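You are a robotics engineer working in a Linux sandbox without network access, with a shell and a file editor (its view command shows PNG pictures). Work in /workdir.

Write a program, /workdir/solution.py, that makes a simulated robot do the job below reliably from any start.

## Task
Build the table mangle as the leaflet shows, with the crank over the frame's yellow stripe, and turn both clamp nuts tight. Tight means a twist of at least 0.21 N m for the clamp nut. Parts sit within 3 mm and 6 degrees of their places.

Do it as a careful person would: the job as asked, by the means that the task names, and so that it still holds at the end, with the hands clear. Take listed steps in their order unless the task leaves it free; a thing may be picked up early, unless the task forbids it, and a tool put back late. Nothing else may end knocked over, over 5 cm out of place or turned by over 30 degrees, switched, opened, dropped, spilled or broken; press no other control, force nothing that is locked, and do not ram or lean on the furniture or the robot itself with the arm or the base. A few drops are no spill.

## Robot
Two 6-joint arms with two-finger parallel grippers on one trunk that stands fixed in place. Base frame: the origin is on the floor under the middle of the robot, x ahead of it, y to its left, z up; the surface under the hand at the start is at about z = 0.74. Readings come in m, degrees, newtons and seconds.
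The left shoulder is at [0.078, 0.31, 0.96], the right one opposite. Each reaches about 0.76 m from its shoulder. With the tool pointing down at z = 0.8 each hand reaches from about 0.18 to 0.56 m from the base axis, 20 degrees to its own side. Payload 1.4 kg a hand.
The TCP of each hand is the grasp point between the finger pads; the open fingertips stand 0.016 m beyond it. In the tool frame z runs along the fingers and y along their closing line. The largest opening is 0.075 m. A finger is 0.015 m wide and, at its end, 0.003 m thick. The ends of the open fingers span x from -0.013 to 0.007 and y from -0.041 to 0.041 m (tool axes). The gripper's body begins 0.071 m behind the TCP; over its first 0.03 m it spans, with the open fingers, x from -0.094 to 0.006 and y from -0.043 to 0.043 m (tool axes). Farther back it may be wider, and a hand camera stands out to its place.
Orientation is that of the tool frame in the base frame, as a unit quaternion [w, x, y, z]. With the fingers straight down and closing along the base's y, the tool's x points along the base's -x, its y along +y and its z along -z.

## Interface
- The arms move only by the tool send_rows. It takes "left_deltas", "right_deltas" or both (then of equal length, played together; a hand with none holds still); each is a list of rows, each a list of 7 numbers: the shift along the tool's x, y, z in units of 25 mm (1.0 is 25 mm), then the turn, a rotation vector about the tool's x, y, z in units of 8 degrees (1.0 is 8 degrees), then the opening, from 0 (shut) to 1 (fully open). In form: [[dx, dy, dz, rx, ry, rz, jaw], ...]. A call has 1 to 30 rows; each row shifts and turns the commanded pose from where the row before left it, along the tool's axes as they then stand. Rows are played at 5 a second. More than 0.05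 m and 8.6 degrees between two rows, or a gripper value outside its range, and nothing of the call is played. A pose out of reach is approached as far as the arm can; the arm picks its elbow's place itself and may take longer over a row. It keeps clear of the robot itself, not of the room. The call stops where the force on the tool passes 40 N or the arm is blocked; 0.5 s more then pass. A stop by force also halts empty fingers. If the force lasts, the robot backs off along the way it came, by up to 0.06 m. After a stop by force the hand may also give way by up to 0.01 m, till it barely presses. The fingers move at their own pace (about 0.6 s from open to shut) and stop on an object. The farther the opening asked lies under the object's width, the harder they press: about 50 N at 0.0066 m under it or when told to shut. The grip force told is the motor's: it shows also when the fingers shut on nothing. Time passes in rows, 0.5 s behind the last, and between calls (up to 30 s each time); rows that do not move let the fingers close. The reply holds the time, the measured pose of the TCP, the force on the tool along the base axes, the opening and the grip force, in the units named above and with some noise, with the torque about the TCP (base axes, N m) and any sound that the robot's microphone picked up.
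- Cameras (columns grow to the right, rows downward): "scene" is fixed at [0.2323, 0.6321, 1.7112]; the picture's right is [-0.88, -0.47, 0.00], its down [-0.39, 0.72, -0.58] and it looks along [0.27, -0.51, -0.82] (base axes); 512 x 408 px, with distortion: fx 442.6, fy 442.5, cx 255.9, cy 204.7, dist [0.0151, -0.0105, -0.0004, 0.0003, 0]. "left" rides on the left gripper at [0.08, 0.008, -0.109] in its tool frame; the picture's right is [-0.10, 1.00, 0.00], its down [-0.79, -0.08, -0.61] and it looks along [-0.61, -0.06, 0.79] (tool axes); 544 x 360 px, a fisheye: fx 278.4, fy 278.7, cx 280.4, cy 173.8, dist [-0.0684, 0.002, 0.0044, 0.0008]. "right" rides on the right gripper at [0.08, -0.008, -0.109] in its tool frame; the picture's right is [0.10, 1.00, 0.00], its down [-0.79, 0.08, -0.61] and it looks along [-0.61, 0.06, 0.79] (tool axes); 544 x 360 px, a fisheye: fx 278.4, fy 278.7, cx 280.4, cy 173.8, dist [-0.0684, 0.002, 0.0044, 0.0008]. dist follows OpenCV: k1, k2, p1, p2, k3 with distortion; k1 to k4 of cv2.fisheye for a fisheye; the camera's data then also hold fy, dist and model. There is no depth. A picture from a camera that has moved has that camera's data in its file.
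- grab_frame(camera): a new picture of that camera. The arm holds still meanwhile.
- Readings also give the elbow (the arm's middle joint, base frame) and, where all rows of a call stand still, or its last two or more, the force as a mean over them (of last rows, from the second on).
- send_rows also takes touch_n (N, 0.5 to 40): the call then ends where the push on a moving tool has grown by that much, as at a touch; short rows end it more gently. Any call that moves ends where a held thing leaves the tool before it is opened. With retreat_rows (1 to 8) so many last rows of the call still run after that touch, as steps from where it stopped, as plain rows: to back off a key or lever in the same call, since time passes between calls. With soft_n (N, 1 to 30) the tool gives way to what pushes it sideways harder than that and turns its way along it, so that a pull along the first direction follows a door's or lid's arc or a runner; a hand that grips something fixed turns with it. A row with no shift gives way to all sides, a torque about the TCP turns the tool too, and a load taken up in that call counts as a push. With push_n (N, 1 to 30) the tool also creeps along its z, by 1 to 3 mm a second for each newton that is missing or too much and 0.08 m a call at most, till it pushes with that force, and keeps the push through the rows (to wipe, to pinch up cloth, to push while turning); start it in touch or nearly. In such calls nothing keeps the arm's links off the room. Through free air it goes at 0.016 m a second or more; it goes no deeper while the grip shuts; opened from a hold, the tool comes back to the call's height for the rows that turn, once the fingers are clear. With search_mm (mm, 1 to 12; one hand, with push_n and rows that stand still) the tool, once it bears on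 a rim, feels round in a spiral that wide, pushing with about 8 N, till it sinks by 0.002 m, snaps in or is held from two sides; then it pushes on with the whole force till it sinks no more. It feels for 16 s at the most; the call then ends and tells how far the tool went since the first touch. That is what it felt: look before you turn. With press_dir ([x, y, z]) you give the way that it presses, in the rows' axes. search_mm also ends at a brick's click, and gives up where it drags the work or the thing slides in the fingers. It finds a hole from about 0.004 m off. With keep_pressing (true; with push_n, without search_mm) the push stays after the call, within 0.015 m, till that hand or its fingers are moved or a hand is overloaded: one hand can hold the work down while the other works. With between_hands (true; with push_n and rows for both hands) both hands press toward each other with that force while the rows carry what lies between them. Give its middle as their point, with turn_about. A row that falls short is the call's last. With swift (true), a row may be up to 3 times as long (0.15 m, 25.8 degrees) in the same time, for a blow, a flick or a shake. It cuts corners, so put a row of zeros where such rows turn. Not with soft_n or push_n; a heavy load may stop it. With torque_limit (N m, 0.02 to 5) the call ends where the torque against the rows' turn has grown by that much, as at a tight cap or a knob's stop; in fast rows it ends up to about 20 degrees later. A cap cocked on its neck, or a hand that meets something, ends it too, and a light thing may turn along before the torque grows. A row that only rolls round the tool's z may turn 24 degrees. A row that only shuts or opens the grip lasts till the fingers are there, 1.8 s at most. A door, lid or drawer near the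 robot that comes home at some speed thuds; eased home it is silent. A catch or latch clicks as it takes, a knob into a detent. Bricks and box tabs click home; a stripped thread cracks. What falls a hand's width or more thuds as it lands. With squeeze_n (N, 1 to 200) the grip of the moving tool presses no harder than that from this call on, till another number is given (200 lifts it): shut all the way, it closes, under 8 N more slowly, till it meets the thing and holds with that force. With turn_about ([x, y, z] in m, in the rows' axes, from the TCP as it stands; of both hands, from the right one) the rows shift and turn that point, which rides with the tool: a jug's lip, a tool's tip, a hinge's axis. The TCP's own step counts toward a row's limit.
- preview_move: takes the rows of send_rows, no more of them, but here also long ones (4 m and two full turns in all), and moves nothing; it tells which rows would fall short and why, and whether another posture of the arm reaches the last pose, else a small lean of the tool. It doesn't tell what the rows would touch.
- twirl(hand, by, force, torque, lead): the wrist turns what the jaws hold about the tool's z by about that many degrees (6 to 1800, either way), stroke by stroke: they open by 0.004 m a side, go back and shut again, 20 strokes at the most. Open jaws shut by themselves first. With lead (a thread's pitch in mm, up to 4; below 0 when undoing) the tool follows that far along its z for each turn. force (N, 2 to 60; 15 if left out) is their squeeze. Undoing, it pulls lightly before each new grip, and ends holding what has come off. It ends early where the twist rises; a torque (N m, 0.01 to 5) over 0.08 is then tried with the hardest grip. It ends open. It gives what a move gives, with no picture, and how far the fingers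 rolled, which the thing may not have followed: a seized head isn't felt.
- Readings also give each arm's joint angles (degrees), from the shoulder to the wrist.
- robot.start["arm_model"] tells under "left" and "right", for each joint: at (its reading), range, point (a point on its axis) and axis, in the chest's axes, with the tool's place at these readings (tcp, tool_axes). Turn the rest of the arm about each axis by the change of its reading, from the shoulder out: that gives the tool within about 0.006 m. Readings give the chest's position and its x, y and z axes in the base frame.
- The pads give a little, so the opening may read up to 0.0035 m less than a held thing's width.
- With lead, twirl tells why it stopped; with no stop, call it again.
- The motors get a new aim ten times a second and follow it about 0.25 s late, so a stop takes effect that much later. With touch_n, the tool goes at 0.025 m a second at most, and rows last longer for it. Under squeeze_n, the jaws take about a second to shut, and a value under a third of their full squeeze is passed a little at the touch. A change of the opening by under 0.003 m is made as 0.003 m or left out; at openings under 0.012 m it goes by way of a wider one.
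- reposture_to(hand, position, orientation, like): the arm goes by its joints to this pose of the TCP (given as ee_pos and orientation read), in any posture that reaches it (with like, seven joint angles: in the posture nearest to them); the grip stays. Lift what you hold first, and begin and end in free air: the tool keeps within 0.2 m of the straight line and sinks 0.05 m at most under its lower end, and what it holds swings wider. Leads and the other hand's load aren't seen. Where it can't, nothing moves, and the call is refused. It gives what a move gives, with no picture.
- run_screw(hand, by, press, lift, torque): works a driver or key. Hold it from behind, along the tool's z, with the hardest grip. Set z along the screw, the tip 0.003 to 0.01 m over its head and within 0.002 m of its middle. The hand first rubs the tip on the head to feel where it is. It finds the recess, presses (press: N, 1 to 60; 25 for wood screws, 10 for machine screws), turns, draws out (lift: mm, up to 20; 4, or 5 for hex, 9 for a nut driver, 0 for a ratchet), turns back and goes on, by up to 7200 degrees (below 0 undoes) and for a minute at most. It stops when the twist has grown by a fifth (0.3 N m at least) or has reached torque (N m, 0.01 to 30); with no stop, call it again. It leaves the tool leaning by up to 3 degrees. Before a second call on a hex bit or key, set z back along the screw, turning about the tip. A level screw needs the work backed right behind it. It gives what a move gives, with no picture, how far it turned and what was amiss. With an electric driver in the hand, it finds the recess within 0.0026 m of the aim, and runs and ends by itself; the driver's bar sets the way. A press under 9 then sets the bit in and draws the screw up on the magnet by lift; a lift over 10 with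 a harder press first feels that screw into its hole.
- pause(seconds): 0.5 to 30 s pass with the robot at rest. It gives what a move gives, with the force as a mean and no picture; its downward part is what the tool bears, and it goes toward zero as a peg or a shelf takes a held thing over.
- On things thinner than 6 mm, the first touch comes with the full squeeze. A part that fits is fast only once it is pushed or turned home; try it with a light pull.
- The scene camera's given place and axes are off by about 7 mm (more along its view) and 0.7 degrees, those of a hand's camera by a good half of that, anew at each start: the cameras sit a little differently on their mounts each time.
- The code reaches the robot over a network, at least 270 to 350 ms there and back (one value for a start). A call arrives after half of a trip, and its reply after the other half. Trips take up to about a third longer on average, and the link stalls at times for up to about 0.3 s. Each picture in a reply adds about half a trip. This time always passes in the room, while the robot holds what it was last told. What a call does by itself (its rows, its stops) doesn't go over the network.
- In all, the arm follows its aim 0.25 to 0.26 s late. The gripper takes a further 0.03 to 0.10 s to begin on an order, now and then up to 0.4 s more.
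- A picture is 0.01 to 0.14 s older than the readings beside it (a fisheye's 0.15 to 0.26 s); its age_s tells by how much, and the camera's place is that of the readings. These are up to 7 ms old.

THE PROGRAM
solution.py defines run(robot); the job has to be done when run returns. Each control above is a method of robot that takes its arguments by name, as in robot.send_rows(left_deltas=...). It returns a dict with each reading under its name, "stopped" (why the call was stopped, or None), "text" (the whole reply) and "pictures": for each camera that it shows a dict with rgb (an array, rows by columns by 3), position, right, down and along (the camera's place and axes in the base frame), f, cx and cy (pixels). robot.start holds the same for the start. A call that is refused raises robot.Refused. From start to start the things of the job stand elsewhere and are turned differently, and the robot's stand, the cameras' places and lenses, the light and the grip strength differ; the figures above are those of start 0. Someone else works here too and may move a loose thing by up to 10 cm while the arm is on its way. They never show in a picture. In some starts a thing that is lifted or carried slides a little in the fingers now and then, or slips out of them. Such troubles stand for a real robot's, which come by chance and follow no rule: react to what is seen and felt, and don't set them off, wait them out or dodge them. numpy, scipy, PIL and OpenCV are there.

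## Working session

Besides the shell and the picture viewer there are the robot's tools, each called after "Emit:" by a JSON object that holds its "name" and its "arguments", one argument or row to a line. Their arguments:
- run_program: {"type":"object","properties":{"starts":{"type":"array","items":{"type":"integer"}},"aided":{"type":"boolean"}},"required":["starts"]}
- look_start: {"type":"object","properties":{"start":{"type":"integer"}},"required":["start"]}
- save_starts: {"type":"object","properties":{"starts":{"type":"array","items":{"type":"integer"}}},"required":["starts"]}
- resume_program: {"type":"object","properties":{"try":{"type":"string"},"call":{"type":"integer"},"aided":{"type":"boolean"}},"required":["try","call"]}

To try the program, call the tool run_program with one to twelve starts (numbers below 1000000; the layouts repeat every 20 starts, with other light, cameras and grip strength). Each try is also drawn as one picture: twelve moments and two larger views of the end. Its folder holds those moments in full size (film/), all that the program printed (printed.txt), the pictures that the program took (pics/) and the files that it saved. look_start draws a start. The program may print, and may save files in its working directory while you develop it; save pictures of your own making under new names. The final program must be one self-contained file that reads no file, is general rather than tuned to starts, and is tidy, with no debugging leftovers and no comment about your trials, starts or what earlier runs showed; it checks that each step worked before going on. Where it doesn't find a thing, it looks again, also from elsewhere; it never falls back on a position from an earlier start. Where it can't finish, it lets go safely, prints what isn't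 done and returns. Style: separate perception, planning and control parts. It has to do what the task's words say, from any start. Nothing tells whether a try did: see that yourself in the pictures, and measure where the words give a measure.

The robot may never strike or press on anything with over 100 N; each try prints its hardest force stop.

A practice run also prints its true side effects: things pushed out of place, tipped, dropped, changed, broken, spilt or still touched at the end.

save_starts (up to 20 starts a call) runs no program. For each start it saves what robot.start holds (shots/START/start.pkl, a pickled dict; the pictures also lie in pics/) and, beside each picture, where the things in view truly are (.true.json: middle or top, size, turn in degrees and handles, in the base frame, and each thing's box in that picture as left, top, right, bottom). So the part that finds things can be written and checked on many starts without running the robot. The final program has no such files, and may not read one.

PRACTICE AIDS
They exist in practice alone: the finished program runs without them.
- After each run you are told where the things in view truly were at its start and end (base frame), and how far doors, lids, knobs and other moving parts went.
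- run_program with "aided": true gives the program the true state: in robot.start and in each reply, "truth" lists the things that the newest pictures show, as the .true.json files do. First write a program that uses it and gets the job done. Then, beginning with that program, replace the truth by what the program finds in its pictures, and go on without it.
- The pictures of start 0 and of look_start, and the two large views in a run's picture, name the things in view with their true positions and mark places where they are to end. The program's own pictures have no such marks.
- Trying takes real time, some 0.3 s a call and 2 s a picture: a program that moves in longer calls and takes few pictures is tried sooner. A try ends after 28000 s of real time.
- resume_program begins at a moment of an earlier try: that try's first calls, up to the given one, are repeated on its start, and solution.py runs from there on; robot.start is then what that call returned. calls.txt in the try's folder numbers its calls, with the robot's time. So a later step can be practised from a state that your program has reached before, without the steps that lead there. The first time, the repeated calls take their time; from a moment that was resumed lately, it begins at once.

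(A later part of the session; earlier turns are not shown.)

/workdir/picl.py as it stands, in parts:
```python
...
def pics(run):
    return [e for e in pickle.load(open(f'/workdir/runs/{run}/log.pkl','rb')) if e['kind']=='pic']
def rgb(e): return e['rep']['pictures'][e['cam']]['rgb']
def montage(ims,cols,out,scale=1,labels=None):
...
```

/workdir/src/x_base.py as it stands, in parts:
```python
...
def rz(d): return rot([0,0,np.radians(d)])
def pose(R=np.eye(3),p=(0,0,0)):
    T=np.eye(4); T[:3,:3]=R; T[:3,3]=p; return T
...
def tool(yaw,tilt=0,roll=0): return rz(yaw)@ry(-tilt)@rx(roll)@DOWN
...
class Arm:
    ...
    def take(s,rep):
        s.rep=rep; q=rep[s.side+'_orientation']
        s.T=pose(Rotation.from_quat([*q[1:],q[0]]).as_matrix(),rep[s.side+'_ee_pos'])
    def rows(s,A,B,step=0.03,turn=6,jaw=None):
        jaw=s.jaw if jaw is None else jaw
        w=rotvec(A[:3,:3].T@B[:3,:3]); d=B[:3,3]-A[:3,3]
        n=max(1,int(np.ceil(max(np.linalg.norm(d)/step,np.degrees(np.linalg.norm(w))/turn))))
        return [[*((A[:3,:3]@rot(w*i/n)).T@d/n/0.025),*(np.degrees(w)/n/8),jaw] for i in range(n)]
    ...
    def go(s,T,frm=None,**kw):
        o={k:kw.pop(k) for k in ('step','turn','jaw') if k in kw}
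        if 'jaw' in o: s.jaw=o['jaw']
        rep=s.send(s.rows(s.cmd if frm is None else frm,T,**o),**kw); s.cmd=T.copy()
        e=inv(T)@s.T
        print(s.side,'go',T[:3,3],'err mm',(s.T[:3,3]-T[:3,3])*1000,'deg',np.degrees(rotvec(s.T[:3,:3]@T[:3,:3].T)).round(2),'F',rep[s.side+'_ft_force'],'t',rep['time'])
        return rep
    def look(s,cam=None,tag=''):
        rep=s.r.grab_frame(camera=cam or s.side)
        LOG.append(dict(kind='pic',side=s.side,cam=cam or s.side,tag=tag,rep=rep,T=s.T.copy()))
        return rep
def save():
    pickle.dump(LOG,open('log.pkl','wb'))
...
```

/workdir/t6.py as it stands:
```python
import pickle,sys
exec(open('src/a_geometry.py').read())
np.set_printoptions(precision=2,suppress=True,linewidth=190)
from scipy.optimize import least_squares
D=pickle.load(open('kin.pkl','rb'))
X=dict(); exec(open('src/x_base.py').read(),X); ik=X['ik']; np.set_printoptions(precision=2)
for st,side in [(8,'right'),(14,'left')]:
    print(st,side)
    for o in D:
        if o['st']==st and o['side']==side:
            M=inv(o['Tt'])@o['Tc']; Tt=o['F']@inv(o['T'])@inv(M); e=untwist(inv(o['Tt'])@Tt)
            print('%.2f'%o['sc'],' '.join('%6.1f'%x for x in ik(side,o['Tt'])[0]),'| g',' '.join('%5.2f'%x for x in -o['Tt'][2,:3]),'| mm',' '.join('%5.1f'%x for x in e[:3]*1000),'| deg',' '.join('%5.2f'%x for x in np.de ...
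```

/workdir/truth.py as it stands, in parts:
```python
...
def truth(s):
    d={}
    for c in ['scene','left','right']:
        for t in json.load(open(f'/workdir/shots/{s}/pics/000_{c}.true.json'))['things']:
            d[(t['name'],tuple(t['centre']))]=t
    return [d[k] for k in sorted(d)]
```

```bash
cd /workdir; cat src/c_vision.py src/x_params.py src/x_base.py t4.py picl.py
```

```text
# ======================================================================================
# Perception: pictures, and fitting shapes to their edges
# ======================================================================================

TONE_AXES = np.array([[0.22, 0.22, 0.22], [1.3, -1.3, 0.0], [0.5, 0.5, -1.0]], "f4")


def tones(rgb):
    """Log brightness and two log colour ratios, so that shade hardly counts."""
    return np.log(np.asarray(rgb, "f4") + 14) @ TONE_AXES.T


PAINT_TONES = tones(list(PAINTS.values()))


class Picture:
    """A picture, its lens, and the pose T of its camera as far as that is known."""

    def __init__(self, data):
        self.rgb = np.asarray(data["rgb"], "f4")
        self.focus = np.array([data["f"], data.get("fy", data["f"])])
        self.centre = np.array([data["cx"], data["cy"]])
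        self.dist = np.asarray(data.get("dist", np.zeros(5)), float)
        self.fisheye = data.get("model") == "fisheye"
        axes = np.c_[data["right"], data["down"], data["along"]]
        self.T = pose(Rotation.from_matrix(axes).as_matrix(), data["position"])
        self.size = np.array(self.rgb.shape[1::-1])
        self.tone = tones(cv2.GaussianBlur(self.rgb, (0, 0), 0.7))
        self.own = []

    def project(self, X):
        """Pixels of points given in the camera's frame."""
        k = self.dist
        if self.fisheye:
            r = np.maximum(np.hypot(X[..., 0], X[..., 1]), 1e-9)
            t = np.minimum(np.arctan2(r, X[..., 2]), 1.6)
            s = t * t
            flat = X[..., :2] * (t * (1 + s * (k[0] + s * (k[1] + s * (k[2] + s * k[3])))) / r)[..., None]
        else:
            flat = X[..., :2] / np.maximum(X[..., 2:], 1e-3)
            x, y = flat[..., 0], flat[..., 1]
            s = np.minimum(x * x + y * y, 1.5)
            lean = np.stack([2 * k[2] * x * y + k[3] * (s + 2 * x * x),
                             k[2] * (s + 2 * y * y) + 2 * k[3] * x * y], -1)
            flat = flat * (1 + s * (k[0] + s * (k[1] + s * k[4])))[..., None] + lean
        return flat * self.focus + self.centre

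    def rays(self, pixels):
        """Unit rays through pixels, in the camera's frame."""
        flat = (np.asarray(pixels, float) - self.centre) / self.focus
        guess = flat
        for _ in range(4):
            if self.fisheye:
                t = np.linalg.norm(guess, axis=-1, keepdims=True)
                ray = np.concatenate([guess * np.sinc(t / np.pi), np.cos(t)], -1)
            else:
                ray = unit(np.concatenate([guess, np.ones_like(guess[..., :1])], -1))
            guess = guess + flat - (self.project(ray) - self.centre) / self.focus
        return ray

    def inside(self, pixels, margin=3):
        within = np.all((pixels > margin) & (pixels < self.size - 1 - margin), -1)
        if self.fisheye:
            within &= np.linalg.norm(pixels - self.centre, axis=-1) < 0.96 * self.focus[0] - margin
        return within

    @staticmethod
    def sample(image, pixels):
        return cv2.remap(image, pixels.astype("f4"), None, cv2.INTER_LINEAR,
                         borderMode=cv2.BORDER_REPLICATE)


def cast(things, rays):
    """Inverse depth, paint and normal that rays meet among things (shape, pose in the camera)."""
    nearness = np.zeros(len(rays))
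    paint, normal = np.full(len(rays), PAINT["table"]), np.zeros((len(rays), 3))
    for shape, T in things:
        middle = apply(T, shape.middle)
        reach = np.sqrt(max(middle @ middle - shape.radius ** 2, 0))
        near = np.flatnonzero(rays @ middle > (reach if reach else -1))
        if len(near):
            w, p, n = shape.cast(inv(T)[:3, 3], rays[near] @ T[:3, :3])
            closer = w > nearness[near]
            at = near[closer]
            nearness[at], paint[at], normal[at] = w[closer], p[closer], n[closer] @ T[:3, :3].T
    return nearness, paint, normal


class Outline:
    """The points on a shape's edges that a picture should show, and what lies on either side."""

    def __init__(self, picture, shape, T, others, every=3.0):
        X = apply(T, shape.points)
        facing = [np.sum((n @ T[:3, :3].T) * X, 1) < 0 for n in (shape.left, shape.right)]
        index = np.flatnonzero(np.where(shape.rounded, facing[0] ^ facing[1], facing[0] | facing[1]))
        pixels = picture.project(X[index])
        step = picture.project(X[index] + shape.steps[index] @ T[:3, :3].T) - pixels
        length = np.linalg.norm(step, axis=1)
        run = np.floor(np.cumsum(np.minimum(length, every)) / every)
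        keep = (np.diff(run, prepend=-1) > 0) & picture.inside(pixels)
        index, pixels = index[keep], pixels[keep]
        across = unit(step[keep])[:, ::-1] * [1, -1]
        depth = np.linalg.norm(X[index], axis=1)
        rays = np.vstack([unit(X[index]), picture.rays(np.vstack([pixels - across, pixels + across]))])
        near, paint, normal = (np.split(a, 3) for a in cast([(shape, T), *others], rays))
        same = paint[1] == paint[2]
        flush = same & (np.sum(normal[1] * normal[2], 1) > 0.9)
        keep = (near[0] * (depth - 0.6 * MM) < 1) & ~flush
        for other in (o for o in others if any(o is own for own in picture.own)):
            for side in (-4, 4):
                keep &= cast([other], picture.rays(pixels + side * across))[0] * depth < 1
        self.points, self.pixels = shape.points[index[keep]], pixels[keep]
        self.across, self.crease = across[keep], same[keep]
        self.paints = np.c_[paint[1], paint[2]][keep]
        self.change = PAINT_TONES[self.paints[:, 1]] - PAINT_TONES[self.paints[:, 0]]
        self.weight = np.where(self.crease, 0.3, 1.0)

    def __len__(self):
        return len(self.points)

    def strength(self, slope):
        """How much (0 to 1) slopes of tone, an array per point, look like the expected edges."""
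        size = np.linalg.norm(self.change, axis=1)
        agreed = np.maximum(np.einsum("nkc,nc->nk", slope, unit(self.change)), 0)
        plain = np.linalg.norm(slope, axis=2)
        trust = np.clip(size / 0.25, 0, 0.85)[:, None]
        value = trust * agreed + (1 - trust) * plain
        return value ** 2 / (value ** 2 + (0.015 + 0.05 * np.minimum(size, 0.8))[:, None] ** 2), value

    def measure(self, picture, reach):
        """Offsets (px) and strengths of the likely edges across each point."""
        offsets = np.arange(-reach - 1, reach + 1.01, 0.5)
        line = self.pixels[:, None] + offsets[:, None] * self.across[:, None]
        side = self.across[:, None, ::-1] * [1, -1]
        colour = sum(picture.sample(picture.rgb, line + k * side) for k in (-1.2, 0, 1.2)) / 3
        slope = gaussian_filter1d(colour, 1.3, axis=1, order=1, mode="nearest") * 2
        level = gaussian_filter1d(colour, 5.0, axis=1, mode="nearest") + 14
        strength, value = self.strength((slope / level) @ TONE_AXES.T)
        before, here, after = value[:, :-2], value[:, 1:-1], value[:, 2:]
        peak = (here > before) & (here >= after) & picture.inside(line[:, 1:-1], 1)
        fine = 0.25 * (before - after) / np.minimum(before - 2 * here + after, -1e-9)
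        rank = np.argsort(-np.where(peak, here, -1), axis=1)[:, :5]
        self.offsets = np.take_along_axis(offsets[1:-1] + np.clip(fine, -0.25, 0.25), rank, 1)
        self.found = np.take_along_axis(strength[:, 1:-1] * peak, rank, 1)

    def match(self, picture, T, slack):
        """Misses (px) and weights of the best edge at each point, with the shape at T."""
        moved = np.sum((picture.project(apply(T, self.points)) - self.pixels) * self.across, 1)
        miss = self.offsets - moved[:, None]
        fit = self.found / (1 + (miss / slack) ** 2) ** 2
        best = fit.argmax(1)[:, None]
        return np.take_along_axis(miss, best, 1)[:, 0], np.take_along_axis(fit, best, 1)[:, 0]


def frame_shape(hy=74.5,bz=8,xo=117.3,xi=105,wy=78,wz=80,wt=74,wr=50,py=56,pz=92,pr=2.5,ty=22,tr=2.8,sy=12.2,sz=68,cy=30,tz=168,ch=3,cz=6,rx_=97,ry_=27,rw=2.5,rz_=12,y0=121,y1=133,yy=69):
    xc=(xo+xi)/2
    s=[box((-135,135),(-hy,hy),(0,bz),"green"), box((y0,y1),(-yy,yy),(bz,bz+0.2),"yellow",True)]
    for a in (1,-1):
        xs=(a*xi,a*xo)
        s.append(box(xs,(-cy,cy),(bz,sz),"green"))
        s.append(rod(2,(tz,192),tr,"steel",(a*xc,a*ty)))
        s.append(box((-rx_-rw,rx_+rw),(a*ry_,a*(ry_+rw)),(bz,rz_),"green"))
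        s.append(box((a*rx_,a*(rx_+rw)),(-ry_,ry_),(bz,rz_),"green"))
        for b in (1,-1):
            s.append(plate(xs,[(b*sy,sz),(b*cy,sz),(b*cy,tz),(b*(sy+ch),tz),(b*sy,tz-cz)],"green"))
            s.append(plate(xs,[(b*cy,wr),(b*wy,wt),(b*wy,wz),(b*cy,wz)],"green"))
            s.append(rod(2,(wz,pz),pr,"steel",(a*xc,b*py)))
    return Shape(s)
import pickle, time
import numpy as np, cv2
from scipy.spatial.transform import Rotation
np.set_printoptions(precision=4,suppress=True,linewidth=170)

def rot(v): return Rotation.from_rotvec(np.asarray(v,float)).as_matrix()
def rotvec(R): return Rotation.from_matrix(R).as_rotvec()
def rx(d): return rot([np.radians(d),0,0])
def ry(d): return rot([0,np.radians(d),0])
def rz(d): return rot([0,0,np.radians(d)])
def pose(R=np.eye(3),p=(0,0,0)):
    T=np.eye(4); T[:3,:3]=R; T[:3,3]=p; return T
def inv(T): return pose(T[:3,:3].T,-T[:3,:3].T@T[:3,3])
DOWN=np.diag([-1.,1,-1])
def tool(yaw,tilt=0,roll=0): return rz(yaw)@ry(-tilt)@rx(roll)@DOWN
def ik(side,T):
    """joint angles (deg) [q1,q2,q4,q5,q6,q7] in a right-handed convention and margin"""
    s=1 if side=='left' else -1
    R=T[:3,:3]; W=T[:3,3]+R@np.array([-0.044,0,-0.1663])-np.array([0.06,0.3*s,0.96])
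    q1=np.degrees(np.arctan2(W[1],W[0])); Rl=rz(-q1)@R
    z=Rl[:,2]; q6=np.degrees(np.arcsin(np.clip(z[1],-1,1))); pitch=np.degrees(np.arctan2(-z[0],-z[2]))
    Rr=(ry(pitch)@rx(q6)).T@Rl@DOWN.T; q7=np.degrees(np.arctan2(Rr[1,0],Rr[0,0]))
    a=np.hypot(W[0],W[1])-0.02+0.074*np.sin(np.radians(pitch)); b=W[2]+0.074*np.cos(np.radians(pitch))
    l1,l2=0.264,np.hypot(0.245,0.06); d=np.hypot(a,b)
    c=(d*d-l1*l1-l2*l2)/(2*l1*l2)
    if c>1: return None,-(d-l1-l2)*1000
    e=np.arccos(c); q2=np.degrees(np.arctan2(a,b)-np.arctan2(l2*np.sin(e),l1+l2*np.cos(e)))
    q4=np.degrees(e)+np.degrees(np.arctan2(0.06,0.245)); q5=180+pitch-q2-q4
    m=min(118-q2,q2+88,175-q4,np.degrees(e)-10,88-q5,q5+88,88-abs(q6),118-abs(q7))
    return np.array([q1,q2,q4,q5,q6,q7]),m
LOG=[]
class Arm:
    def __init__(s,robot,side):
        s.r=robot; s.side=side; s.jaw=1.0; s.take(robot.start); s.cmd=s.T.copy()
    def take(s,rep):
        s.rep=rep; q=rep[s.side+'_orientation']
        s.T=pose(Rotation.from_quat([*q[1:],q[0]]).as_matrix(),rep[s.side+'_ee_pos'])
    def rows(s,A,B,step=0.03,turn=6,jaw=None):
        jaw=s.jaw if jaw is None else jaw
        w=rotvec(A[:3,:3].T@B[:3,:3]); d=B[:3,3]-A[:3,3]
        n=max(1,int(np.ceil(max(np.linalg.norm(d)/step,np.degrees(np.linalg.norm(w))/turn))))
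        return [[*((A[:3,:3]@rot(w*i/n)).T@d/n/0.025),*(np.degrees(w)/n/8),jaw] for i in range(n)]
    def send(s,rows,**kw):
        for i in range(0,len(rows),30):
            rep=s.r.send_rows(**{s.side+'_deltas':[[float(x) for x in r] for r in rows[i:i+30]]},**kw); s.take(rep)
            LOG.append(dict(kind='move',side=s.side,rep={k:v for k,v in rep.items() if k!='pictures'}))
            if rep['stopped']: print('STOP',rep['stopped']); break
        return rep
    def go(s,T,frm=None,**kw):
        o={k:kw.pop(k) for k in ('step','turn','jaw') if k in kw}
        if 'jaw' in o: s.jaw=o['jaw']
        rep=s.send(s.rows(s.cmd if frm is None else frm,T,**o),**kw); s.cmd=T.copy()
        e=inv(T)@s.T
        print(s.side,'go',T[:3,3],'err mm',(s.T[:3,3]-T[:3,3])*1000,'deg',np.degrees(rotvec(s.T[:3,:3]@T[:3,:3].T)).round(2),'F',rep[s.side+'_ft_force'],'t',rep['time'])
        return rep
    def look(s,cam=None,tag=''):
        rep=s.r.grab_frame(camera=cam or s.side)
        LOG.append(dict(kind='pic',side=s.side,cam=cam or s.side,tag=tag,rep=rep,T=s.T.copy()))
        return rep
def save():
    pickle.dump(LOG,open('log.pkl','wb'))
CAM={'left':np.array([0.08,0.008,-0.109]),'right':np.array([0.08,-0.008,-0.109])}
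def at_cam(side,R,c): return pose(R,np.array(c)-R@CAM[side])
def view(side,target,dist,yaw,tilt,a=20,roll=0):
    R=tool(yaw,tilt,roll); a=np.radians(a)
    d=R@np.array([-np.sin(a),0,np.cos(a)])
    return at_cam(side,R,np.array(target)-dist*d)
HULL=np.array([[x,y,z] for x,z in [(0.007,0.016),(-0.013,0.016),(0.006,-0.03),(-0.05,-0.03),(0.006,-0.071),(-0.094,-0.071),(-0.05,-0.071),(0.095,-0.1),(0.05,-0.1)] for y in(-0.043,0,0.043)])
def clear(T,boxes):
    P=HULL@T[:3,:3].T+T[:3,3]; m=(P[:,2]-0.74).min()
    for b in boxes:
        q=np.abs((P-b['centre'])@rz(b['yaw']))-np.array(b['size'])/2
        m=min(m,np.linalg.norm(np.maximum(q,0),axis=1).min())
    return m
def truth_of(robot):
    return robot.start['truth']
import pickle,time,sys
for f in ['a_geometry','b_solids','c_vision','x_params']: exec(open(f'src/{f}.py').read())
from picl import *
np.set_printoptions(precision=2,suppress=True,linewidth=170)
def jac(pic,T,o):
    X=apply(T,o.points); p=pic.project(X)
    g=np.stack([np.sum((pic.project(X+1e-5*e)-p)*o.across,1) for e in np.eye(3)],1)/1e-5
    g=g@T[:3,:3]
    return np.c_[g,np.cross(o.points,g)]
def fit(pic,shape,T,others=(),sched=((12,6),(8,3),(4,1.5),(3,1.0))):
    for reach,slack in sched:
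        o=Outline(pic,shape,T,others); o.measure(pic,reach); J=jac(pic,T,o)
        for it in range(5):
            m,w=o.match(pic,T,slack); w=w*o.weight
            T=T@twist(np.linalg.solve(J.T@(J*w[:,None])+np.diag([1e4]*3+[100]*3),J.T@(w*m)))
    return T,o,(w.sum()/o.weight.sum())
def draw(pic,items,s=3,box=None,gamma=.8):
    im=(255*(pic.rgb/255)**gamma).astype(np.uint8)
    im=cv2.resize(im,None,fx=s,fy=s,interpolation=cv2.INTER_CUBIC)
    for k,(shape,T) in enumerate(items):
        o=Outline(pic,shape,T,[x for j,x in enumerate(items) if j!=k],every=2)
        for p,c in zip(o.pixels,o.crease): cv2.circle(im,tuple(np.round(((p+.5)*s-.5)*16).astype(int).tolist()),14,(0,255,255) if c else (255,0,255),-1,cv2.LINE_AA,4)
    if box: im=im[box[1]*s:box[3]*s,box[0]*s:box[2]*s]
    return im
def coarse(pic,shape,T,others=(),span=7):
    o=Outline(pic,shape,T,others,every=8); X=apply(T,o.points)
    t=cv2.GaussianBlur(pic.tone,(0,0),1.5); gx=cv2.Sobel(t,-1,1,0)/4; gy=cv2.Sobel(t,-1,0,1)/4
    g=np.radians(np.arange(-span,span+.1,.7)); W=np.array(list(itertools.product(g,g,g[::3])))
    Rs=Rotation.from_rotvec(W).as_matrix(); p=pic.project(np.einsum('kij,nj->nki',Rs,X))
    sl=pic.sample(gx,p)*o.across[:,None,:1]+pic.sample(gy,p)*o.across[:,None,1:]
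    sc=(o.strength(sl)[0]*o.weight[:,None]*pic.inside(p)).sum(0)
    return pose(Rs[sc.argmax()])@T
if __name__=='__main__':
    P=pics('004_start12'); F=pose(rz(-94),[0.501,-0.086,0.74]); S=frame_shape(); print(len(S.points),len(S.planes))
    ims=[]
    for i in [2,3,4,5,6,7,8,21,22,23,24]:
        pic=Picture(P[i]['rep']['pictures'][P[i]['cam']]); T0=inv(pic.T)@F
        t=time.time(); T=coarse(pic,S,T0); t1=time.time(); T,o,sc=fit(pic,S,T)
        e=untwist(T0@inv(T)); print(i,len(o),round(sc,2),e[:3]*1000,np.degrees(e[3:]),round(t1-t,2),round(time.time()-t1,2))
        if i in(4,21): ims.append(draw(pic,[(S,T)],4,(170,0,400,250) if i==4 else (90,20,350,220)))
    montage(ims,2,'v/a.png')
import pickle, numpy as np
from PIL import Image, ImageDraw
def pics(run):
    return [e for e in pickle.load(open(f'/workdir/runs/{run}/log.pkl','rb')) if e['kind']=='pic']
def rgb(e): return e['rep']['pictures'][e['cam']]['rgb']
def montage(ims,cols,out,scale=1,labels=None):
    ims=[Image.fromarray(np.ascontiguousarray(i)) for i in ims]
    if scale!=1: ims=[i.resize((int(i.width*scale),int(i.height*scale)),Image.BICUBIC) for i in ims]
    w=max(i.width for i in ims); h=max(i.height for i in ims)
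    M=Image.new('RGB',(w*cols,h*((len(ims)+cols-1)//cols)))
    for k,i in enumerate(ims):
        M.paste(i,((k%cols)*w,(k//cols)*h))
        if labels: ImageDraw.Draw(M).text(((k%cols)*w+3,(k//cols)*h+3),str(labels[k]),fill=(255,0,255),font_size=16)
    M.save(out)
def zoom(im,box,s,gamma=1.0,step=20):
    l,t,r,b=box; a=(255*(im[t:b,l:r]/255.)**gamma).astype(np.uint8)
    I=Image.fromarray(a).resize(((r-l)*s,(b-t)*s),Image.BICUBIC); d=ImageDraw.Draw(I)
    for x in range((l//step+1)*step,r,step):
        X=(x-l+.5)*s; d.line([(X,0),(X,8)],fill=(255,0,255)); d.text((X+2,8),str(x),fill=(255,0,255))
        for y in range((t//step+1)*step,b,step): Y=(y-t+.5)*s; d.ellipse([X-1,Y-1,X+1,Y+1],fill=(255,0,255))
    for y in range((t//step+1)*step,b,step): Y=(y-t+.5)*s; d.text((2,Y-5),str(y),fill=(255,0,255))
    return np.array(I)
```

```bash
cd /workdir; cat src/e5.py; cat t7.py; python -c "
from picl import *
P=pics('007_start16'); print(len(P),[ (e['cam'],e['tag']) for e in P])
montage([rgb(e) for e in P[:10:2]]+[rgb(P[9])]+[rgb(e) for e in P[10:13]],3,'v/a.png')
"
```

```text
def run(robot):
    import io,contextlib,os
    print(os.getcwd(), os.path.exists('/workdir/kin.pkl'), os.cpu_count())
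    A={s:Arm(robot,s) for s in('left','right')}; L,R=A['left'],A['right']
    def both(a):
        a.look(); LOG[-1]['rd']={k:v for k,v in a.rep.items() if k not in('pictures','truth')}
    try:
      with contextlib.redirect_stdout(io.StringIO()) as f:
        for side,s in (('left',1),('right',-1)):
            a=A[side]; a.go(pose(tool(s*45,-10),[0.36,0.60*s,0.93]))
            for j in (1,.75,.5,.25,0):
                a.jaw=j; a.send([[0]*6+[j]]*5); both(a)
            a.jaw=1; a.go(pose(tool(0),[0.26,0.38*s,0.99]))
        L.go(pose(tool(-10,0),[0.30,0.16,0.93]))
        R.go(pose(tool(80,65),[0.29,-0.03,0.95])); both(R)
        L.go(pose(tool(-60,0),[0.32,0.15,0.90])); both(R)
        L.go(pose(tool(50,0),[0.30,0.2,0.90])); both(R)
        L.jaw=0; L.go(pose(tool(-10,0),[0.30,0.16,0.90])); both(R)
    finally: save()
exec(open('t6.py').read().split('for st,side')[0])
DOWN=np.diag([-1.,1,-1])
AX=np.array([[0,0,1],[0,1,0],[0,1,0],[0,1,0],[1,0,0],[0,0,1]],float)
PT=np.array([[0,0,0],[.02,0,0],[.02,0,.264],[.265,0,.324],[.265,0,.25],[.265,0,.2147]])
REF=np.array([0,0,90,90,0,0.])
def chain(side,q):
    T=shift(.06,.3 if side=='left' else -.3,.96); out=[]
    for a,p,d in zip(AX,PT,np.radians(q-REF)):
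        R=rot(a*d); T=T@pose(R,p-R@p); out.append(T)
    return out
def fk(side,q): return chain(side,q)[-1]@pose(DOWN,[.221,0,.0837])
COM=np.array([[0,0,0],[.02,0,.132],[.14,0,.31],[.28,0,.28],[.275,0,.24],[.262,0,.18]]); MASS=np.array([0,1.2,1.0,.45,.4,.7])
def torque(side,q):
    C=chain(side,q); c=[apply(T,p) for T,p in zip(C,COM)]
    return np.array([sum((C[j][:3,:3]@AX[j])@np.cross(c[k]-apply(C[j],PT[j]),[0,0,-9.8*MASS[k]]) for k in range(j,6)) for j in range(6)])
if __name__=='__main__':
  for mode in ('off','off+grav','off+grav+dir'):
    print(mode)
    for st in (5,8,14,16):
      for side in('right','left'):
        O=[o for o in D if o['st']==st and o['side']==side and o['sc']>.5]
        Q=[ik(side,o['Tt'])[0] for o in O]; TQ=[torque(side,q) for q in Q]
        DIR=[np.clip((ik(side,o['cmd'])[0]-q)/.3,-1,1) for o,q in zip(O,Q)]
        def res(x,raw=False):
            r=[]
            for o,q,tq,di in zip(O,Q,TQ,DIR):
                dq=x[:6]+(x[13:19]*tq if 'grav' in mode else 0)+(x[19:25]*di if 'dir' in mode else 0)
                C=fk(side,q+dq)@inv(fk(side,q))@o['Tc']@twist(x[6:12]*np.array([.001]*3+[.01745]*3))
                F=o['F']@pose(rz(x[12])); Ct=F@inv(o['T'])
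                M=inv(o['Tt'])@o['Tc']; e=untwist(M@inv(C)@Ct@inv(M)); r.append(np.r_[e[:3]*1000,np.degrees(e[3:])])
            r=np.array(r)
            if raw: return r
            return np.r_[(r/[1,1,1,.25,.25,.25]).ravel(),x[:6]/5,x[6:9]/3,x[9:12]/.4,x[12]/.3,x[13:19]/3,x[19:25]/1]
        s=least_squares(res,np.zeros(25),loss='soft_l1'); r=res(s.x,True)
        print(st,side[0],len(O),'off',s.x[:6],'mount',s.x[6:12],'rms',np.median(np.abs(r),0)*1.48)
        if 'grav' in mode: print('      grav',s.x[14:19],'dir' if 'dir' in mode else '',s.x[19:25] if 'dir' in mode else '')
14 [('left', ''), ('left', ''), ('left', ''), ('left', ''), ('left', ''), ('right', ''), ('right', ''), ('right', ''), ('right', ''), ('right', ''), ('right', ''), ('right', ''), ('right', ''), ('right', '')]
```

View /workdir/v/a.png

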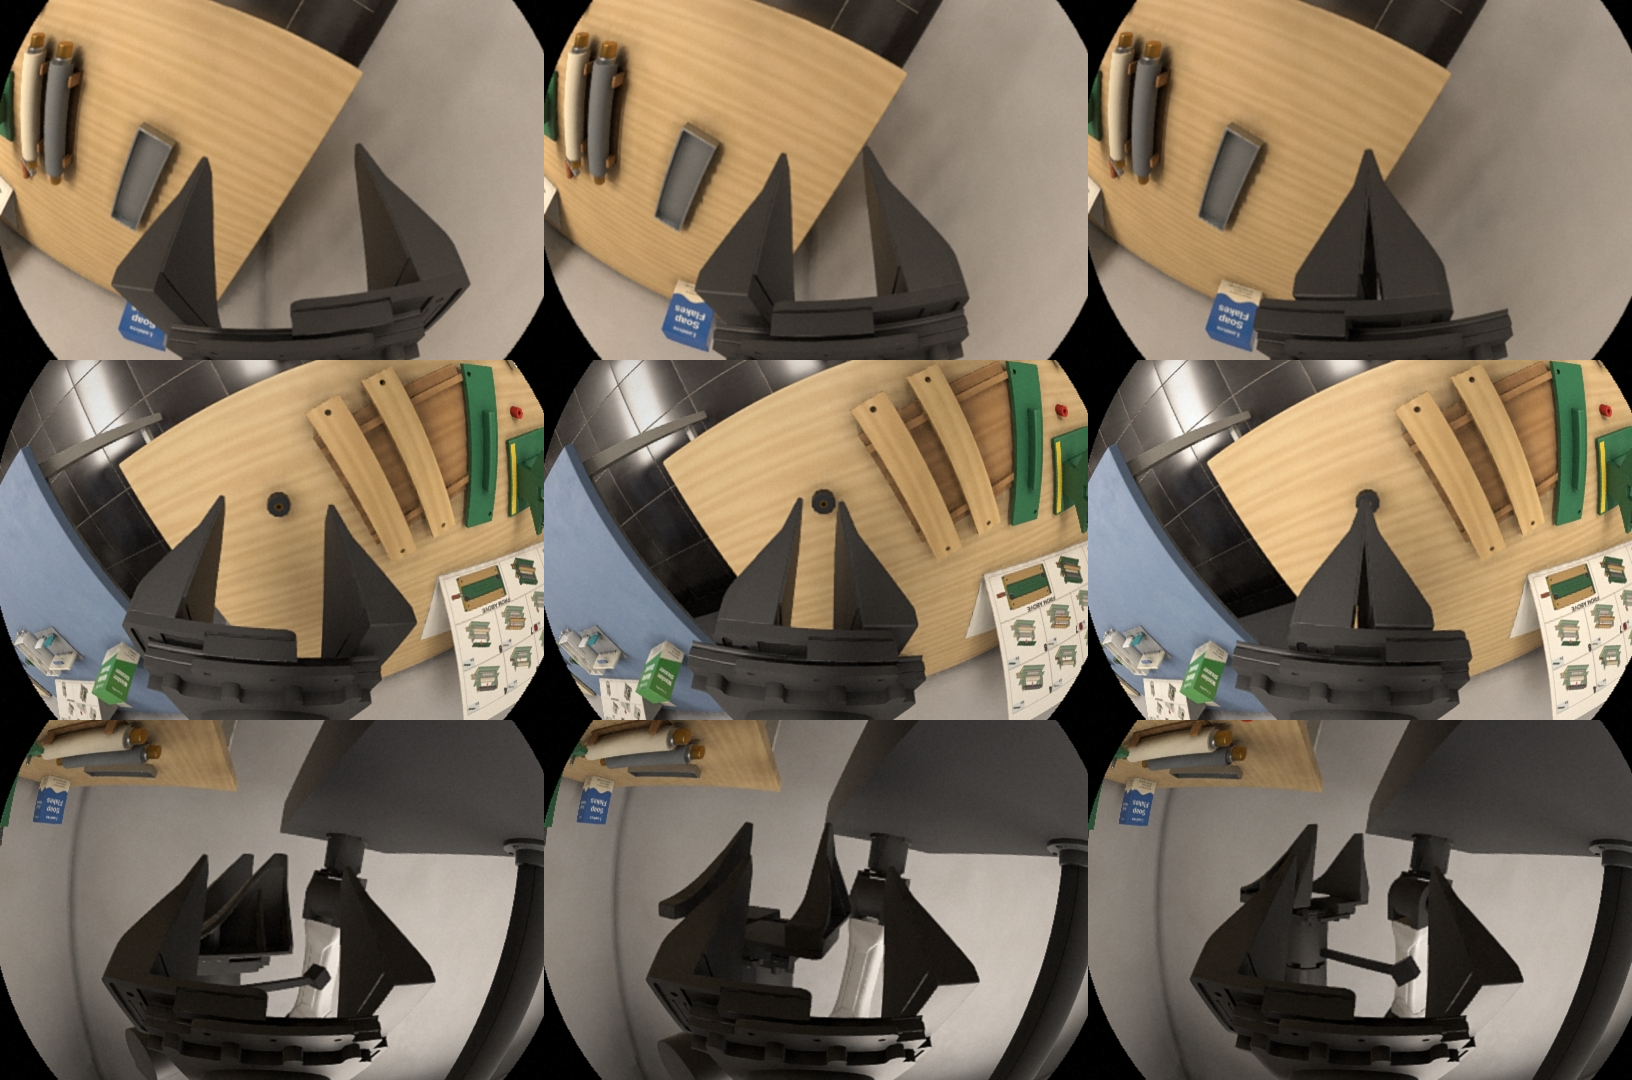

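View /workdir/start0/pics/000_scene.png

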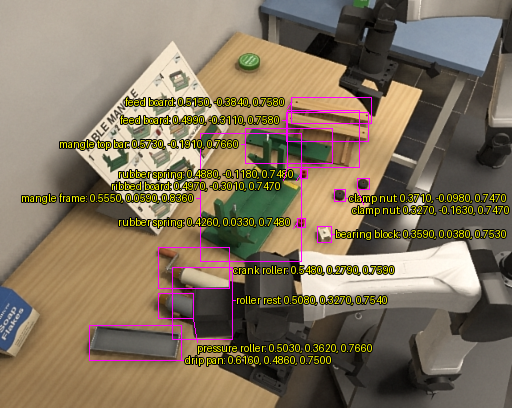

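```bash
cd /workdir; python -c "
from picl import *
P=pics('004_start12')
montage([rgb(P[i]) for i in (0,1,20,4,21,22,9,10,11)],3,'v/a.png',labels=[0,1,20,4,21,22,9,10,11])
montage([rgb(P[i]) for i in (12,13,14,15,16,17,18,19,25)],3,'v/b.png',labels=[12,13,14,15,16,17,18,19,25])
montage([rgb(P[i]) for i in (26,27,28,29,30,31,32,2,3)],3,'v/c.png',labels=[26,27,28,29,30,31,32,2,3])
"
```

```text
(no output)
```

View /workdir/v/a.png

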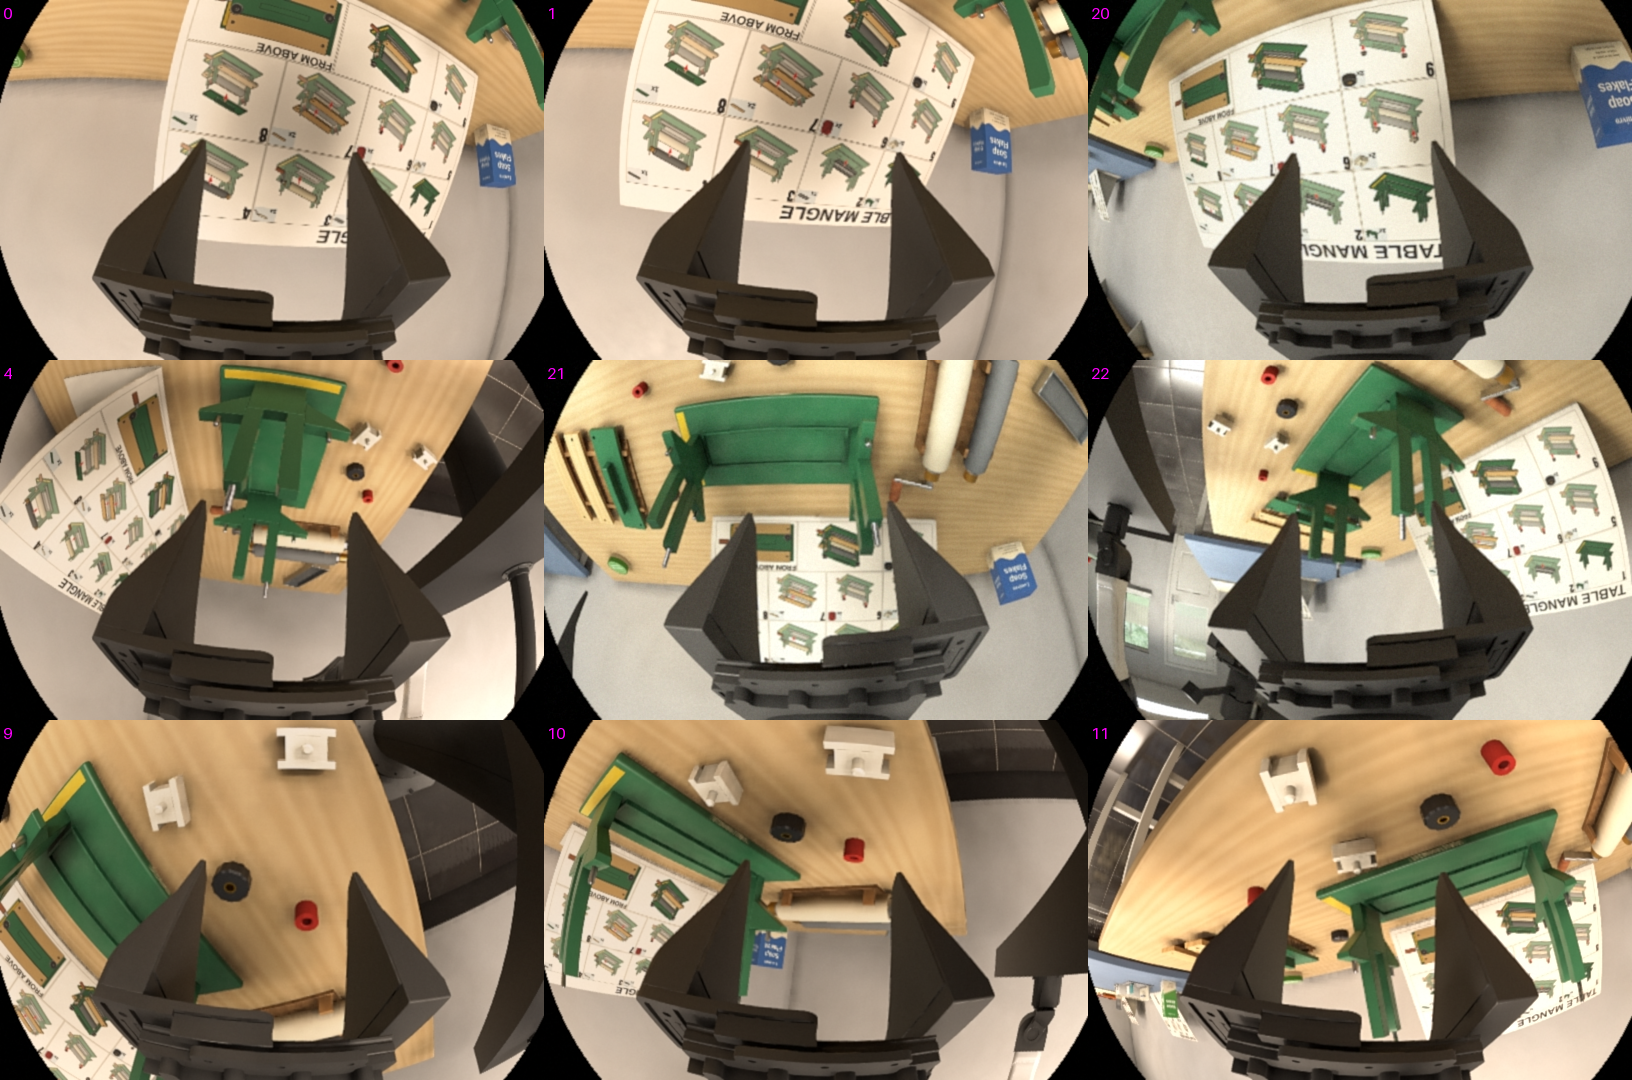

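View /workdir/v/b.png

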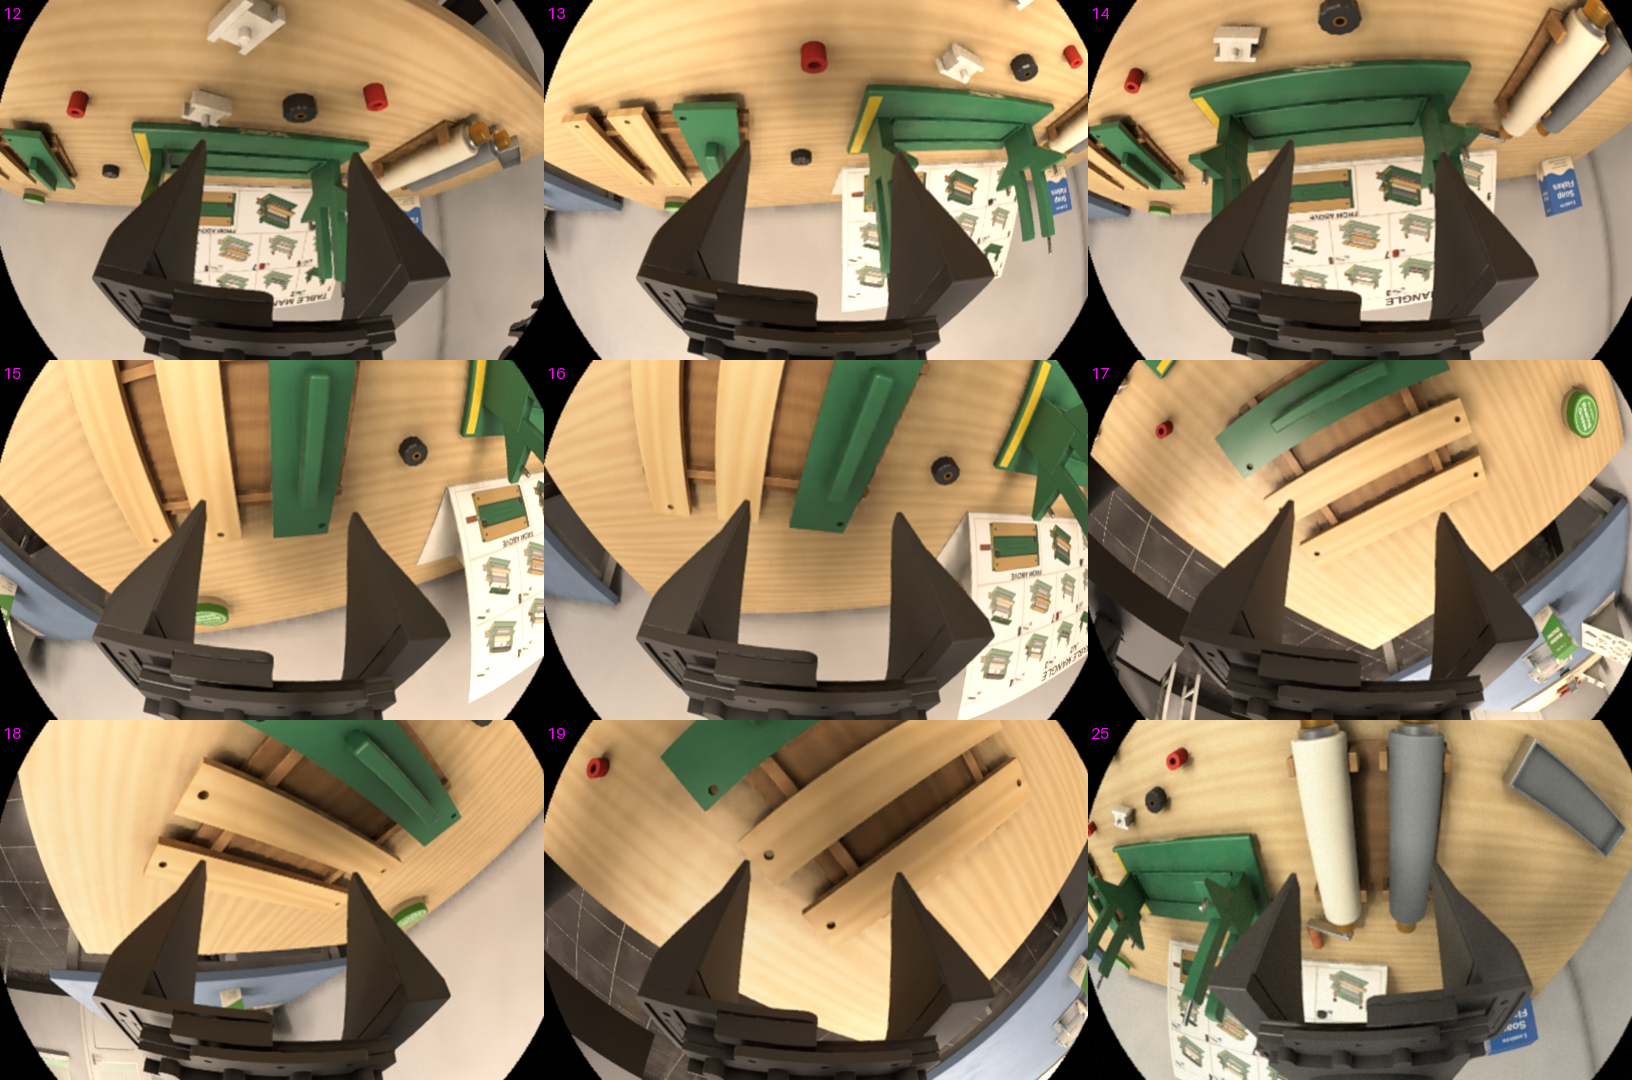

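View /workdir/v/c.png

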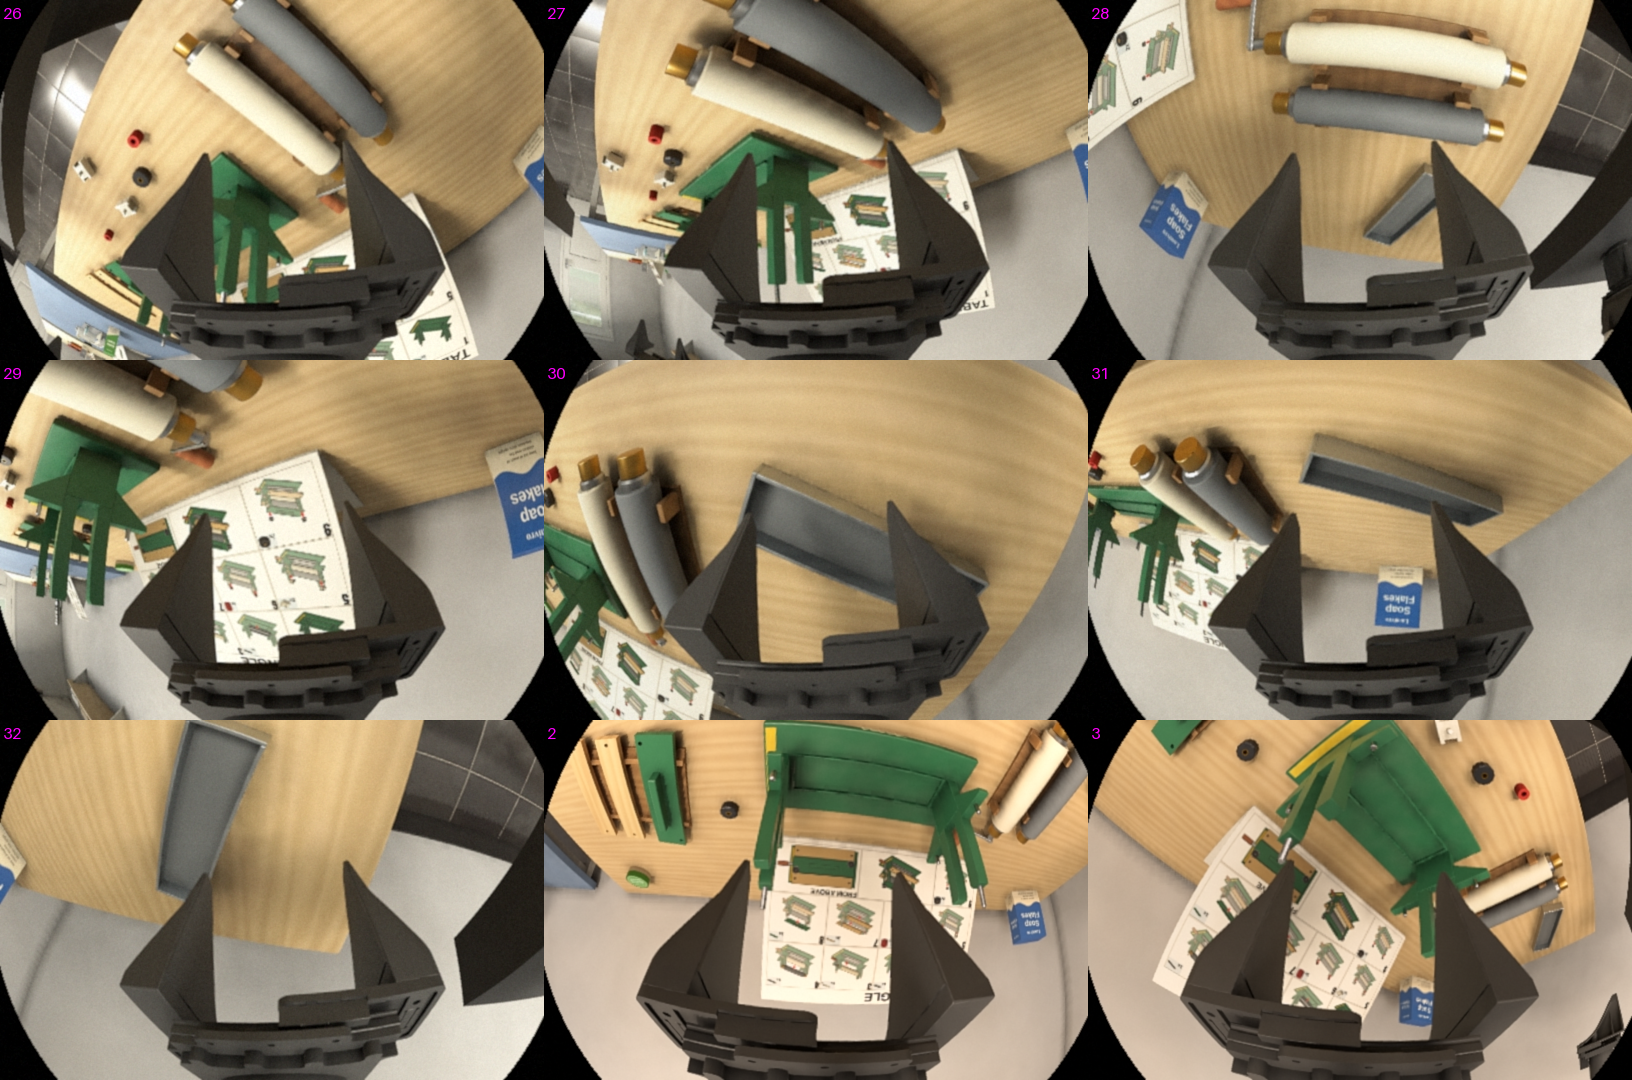

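```bash
cd /workdir; cat > src/e6.py <<'E'
def run(robot):
    A={s:Arm(robot,s) for s in('left','right')}; L,R=A['left'],A['right']
    t=[x for x in robot.start['truth'] if 'frame' in x['name']][0] if isinstance(robot.start['truth'],list) else None
    print(t)
    c=t.get('centre') or t.get('middle'); yaw=t.get('yaw',t.get('turn'))
    F=pose(rz(yaw),[c[0],c[1],0.74])
    def both(TL,TR,jaw,**kw):
        rl=L.rows(L.cmd,TL,step=.01,jaw=jaw); n=len(rl)
        rr=R.rows(R.cmd,TR,step=.01,jaw=jaw)
        while len(rr)<len(rl): rr.append([0]*6+[jaw])
        while len(rr)>len(rl): rl.append([0]*6+[jaw])
        z=[[0]*6+[jaw]]*3
        rep=robot.send_rows(left_deltas=[[float(x) for x in r] for r in rl+z],right_deltas=[[float(x) for x in r] for r in rr+z],**kw)
        for a,T in((L,TL),(R,TR)):
            a.take(rep); a.cmd=T; a.jaw=jaw; print(a.side,'err',(a.T[:3,3]-T[:3,3])*1000,rep[a.side+'_ft_force'],rep.get(a.side+'_mean force'),rep[a.side+'_finger_gap'],rep['stopped'])
    try:
        G={}
        for a,s in((L,-1),(R,1)):
            p=(F@[s*.1115,-.022,.135,1])[:3]; G[a.side]=pose(tool(yaw+90,45),p)
            a.go(G[a.side]@pose(p=(0,0,-.08))); a.look(); a.go(G[a.side]); a.look()
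        def sh(T,d): return pose(p=d)@T
        both(G['left'],G['right'],0.); both(G['left'],G['right'],0.); L.look(); R.look(); L.look('scene')
        for d in ([-.02,0,0],[-.04,0,0],[-.04,0,.02],[-.04,0,.04],[-.04,0,.06],[-.10,0,.06]):
            print(d); both(sh(G['left'],d),sh(G['right'],d),0.)
            r=L.look('scene'); print([x for x in r['truth'] if 'frame' in x['name']])
        L.look(); R.look()
        d=[-.10,0,.0]; both(sh(G['left'],d),sh(G['right'],d),0.); both(sh(G['left'],d),sh(G['right'],d),1.)
        for a in(L,R): a.go(a.cmd@pose(p=(0,0,-.08)))
    finally: save()
E
cat src/x_base.py src/e6.py > solution.py; cat truth.py; python -c "
from truth import *
import json,glob
print(open(glob.glob('shots/7/pics/*scene.true.json')[0]).read()[:600])
for s in range(20):
    t=truth(s); print(s,[(x['name'][:9],x['centre'][:2],x['yaw']) for x in t if x['name'] in('mangle frame',)] if isinstance(t,list) else t)
" | head -50
```

```text
import json
def truth(s):
    d={}
    for c in ['scene','left','right']:
        for t in json.load(open(f'/workdir/shots/{s}/pics/000_{c}.true.json'))['things']:
            d[(t['name'],tuple(t['centre']))]=t
    return [d[k] for k in sorted(d)]
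{"time_s": 0.0, "things": [{"name": "mangle frame", "centre": [0.59, -0.055, 0.836], "size": [0.27, 0.156, 0.192], "yaw": -94.0, "tilt": 0, "foot_top_z": [0.74, 0.932], "box": [161, 98, 264, 216]}, {"name": "crank roller", "centre": [0.483, 0.15, 0.759], "size": [0.305, 0.04, 0.079], "yaw": -2.0, "tilt": 70, "foot_top_z": [0.727, 0.792], "box": [161, 201, 187, 229]}, {"name": "pressure roller", "centre": [0.453, 0.239, 0.766], "size": [0.24, 0.04, 0.04], "yaw": -2.0, "tilt": 0, "foot_top_z": [0.746, 0.786], "box": [190, 275, 226, 299]}, {"name": "drip pan", "centre": [0.457, 0.427, 0.75], "siz
0 [('mangle fr', [0.555, 0.059], -93.0)]
1 [('mangle fr', [0.637, 0.041], -75.0)]
2 [('mangle fr', [0.602, -0.082], -95.0)]
3 [('mangle fr', [0.59, 0.053], -95.0)]
4 [('mangle fr', [0.529, -0.039], -91.0)]
5 [('mangle fr', [0.516, -0.036], -87.0)]
6 [('mangle fr', [0.566, 0.066], -89.0)]
7 [('mangle fr', [0.59, -0.055], -94.0)]
8 [('mangle fr', [0.483, 0.002], 115.0)]
9 [('mangle fr', [0.532, -0.087], -80.0)]
10 [('mangle fr', [0.592, 0.01], -80.0)]
11 [('mangle fr', [0.553, -0.055], -99.0)]
12 [('mangle fr', [0.501, -0.086], -94.0)]
13 [('mangle fr', [0.558, 0.07], -89.0)]
14 [('mangle fr', [0.549, -0.046], -88.0)]
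15 [('mangle fr', [0.51, 0.115], -175.0)]
16 [('mangle fr', [0.545, -0.04], -90.0)]
17 [('mangle fr', [0.627, -0.067], -92.0)]
18 [('mangle fr', [0.63, -0.041], -72.0)]
19 [('mangle fr', [0.567, -0.079], -92.0)]
```

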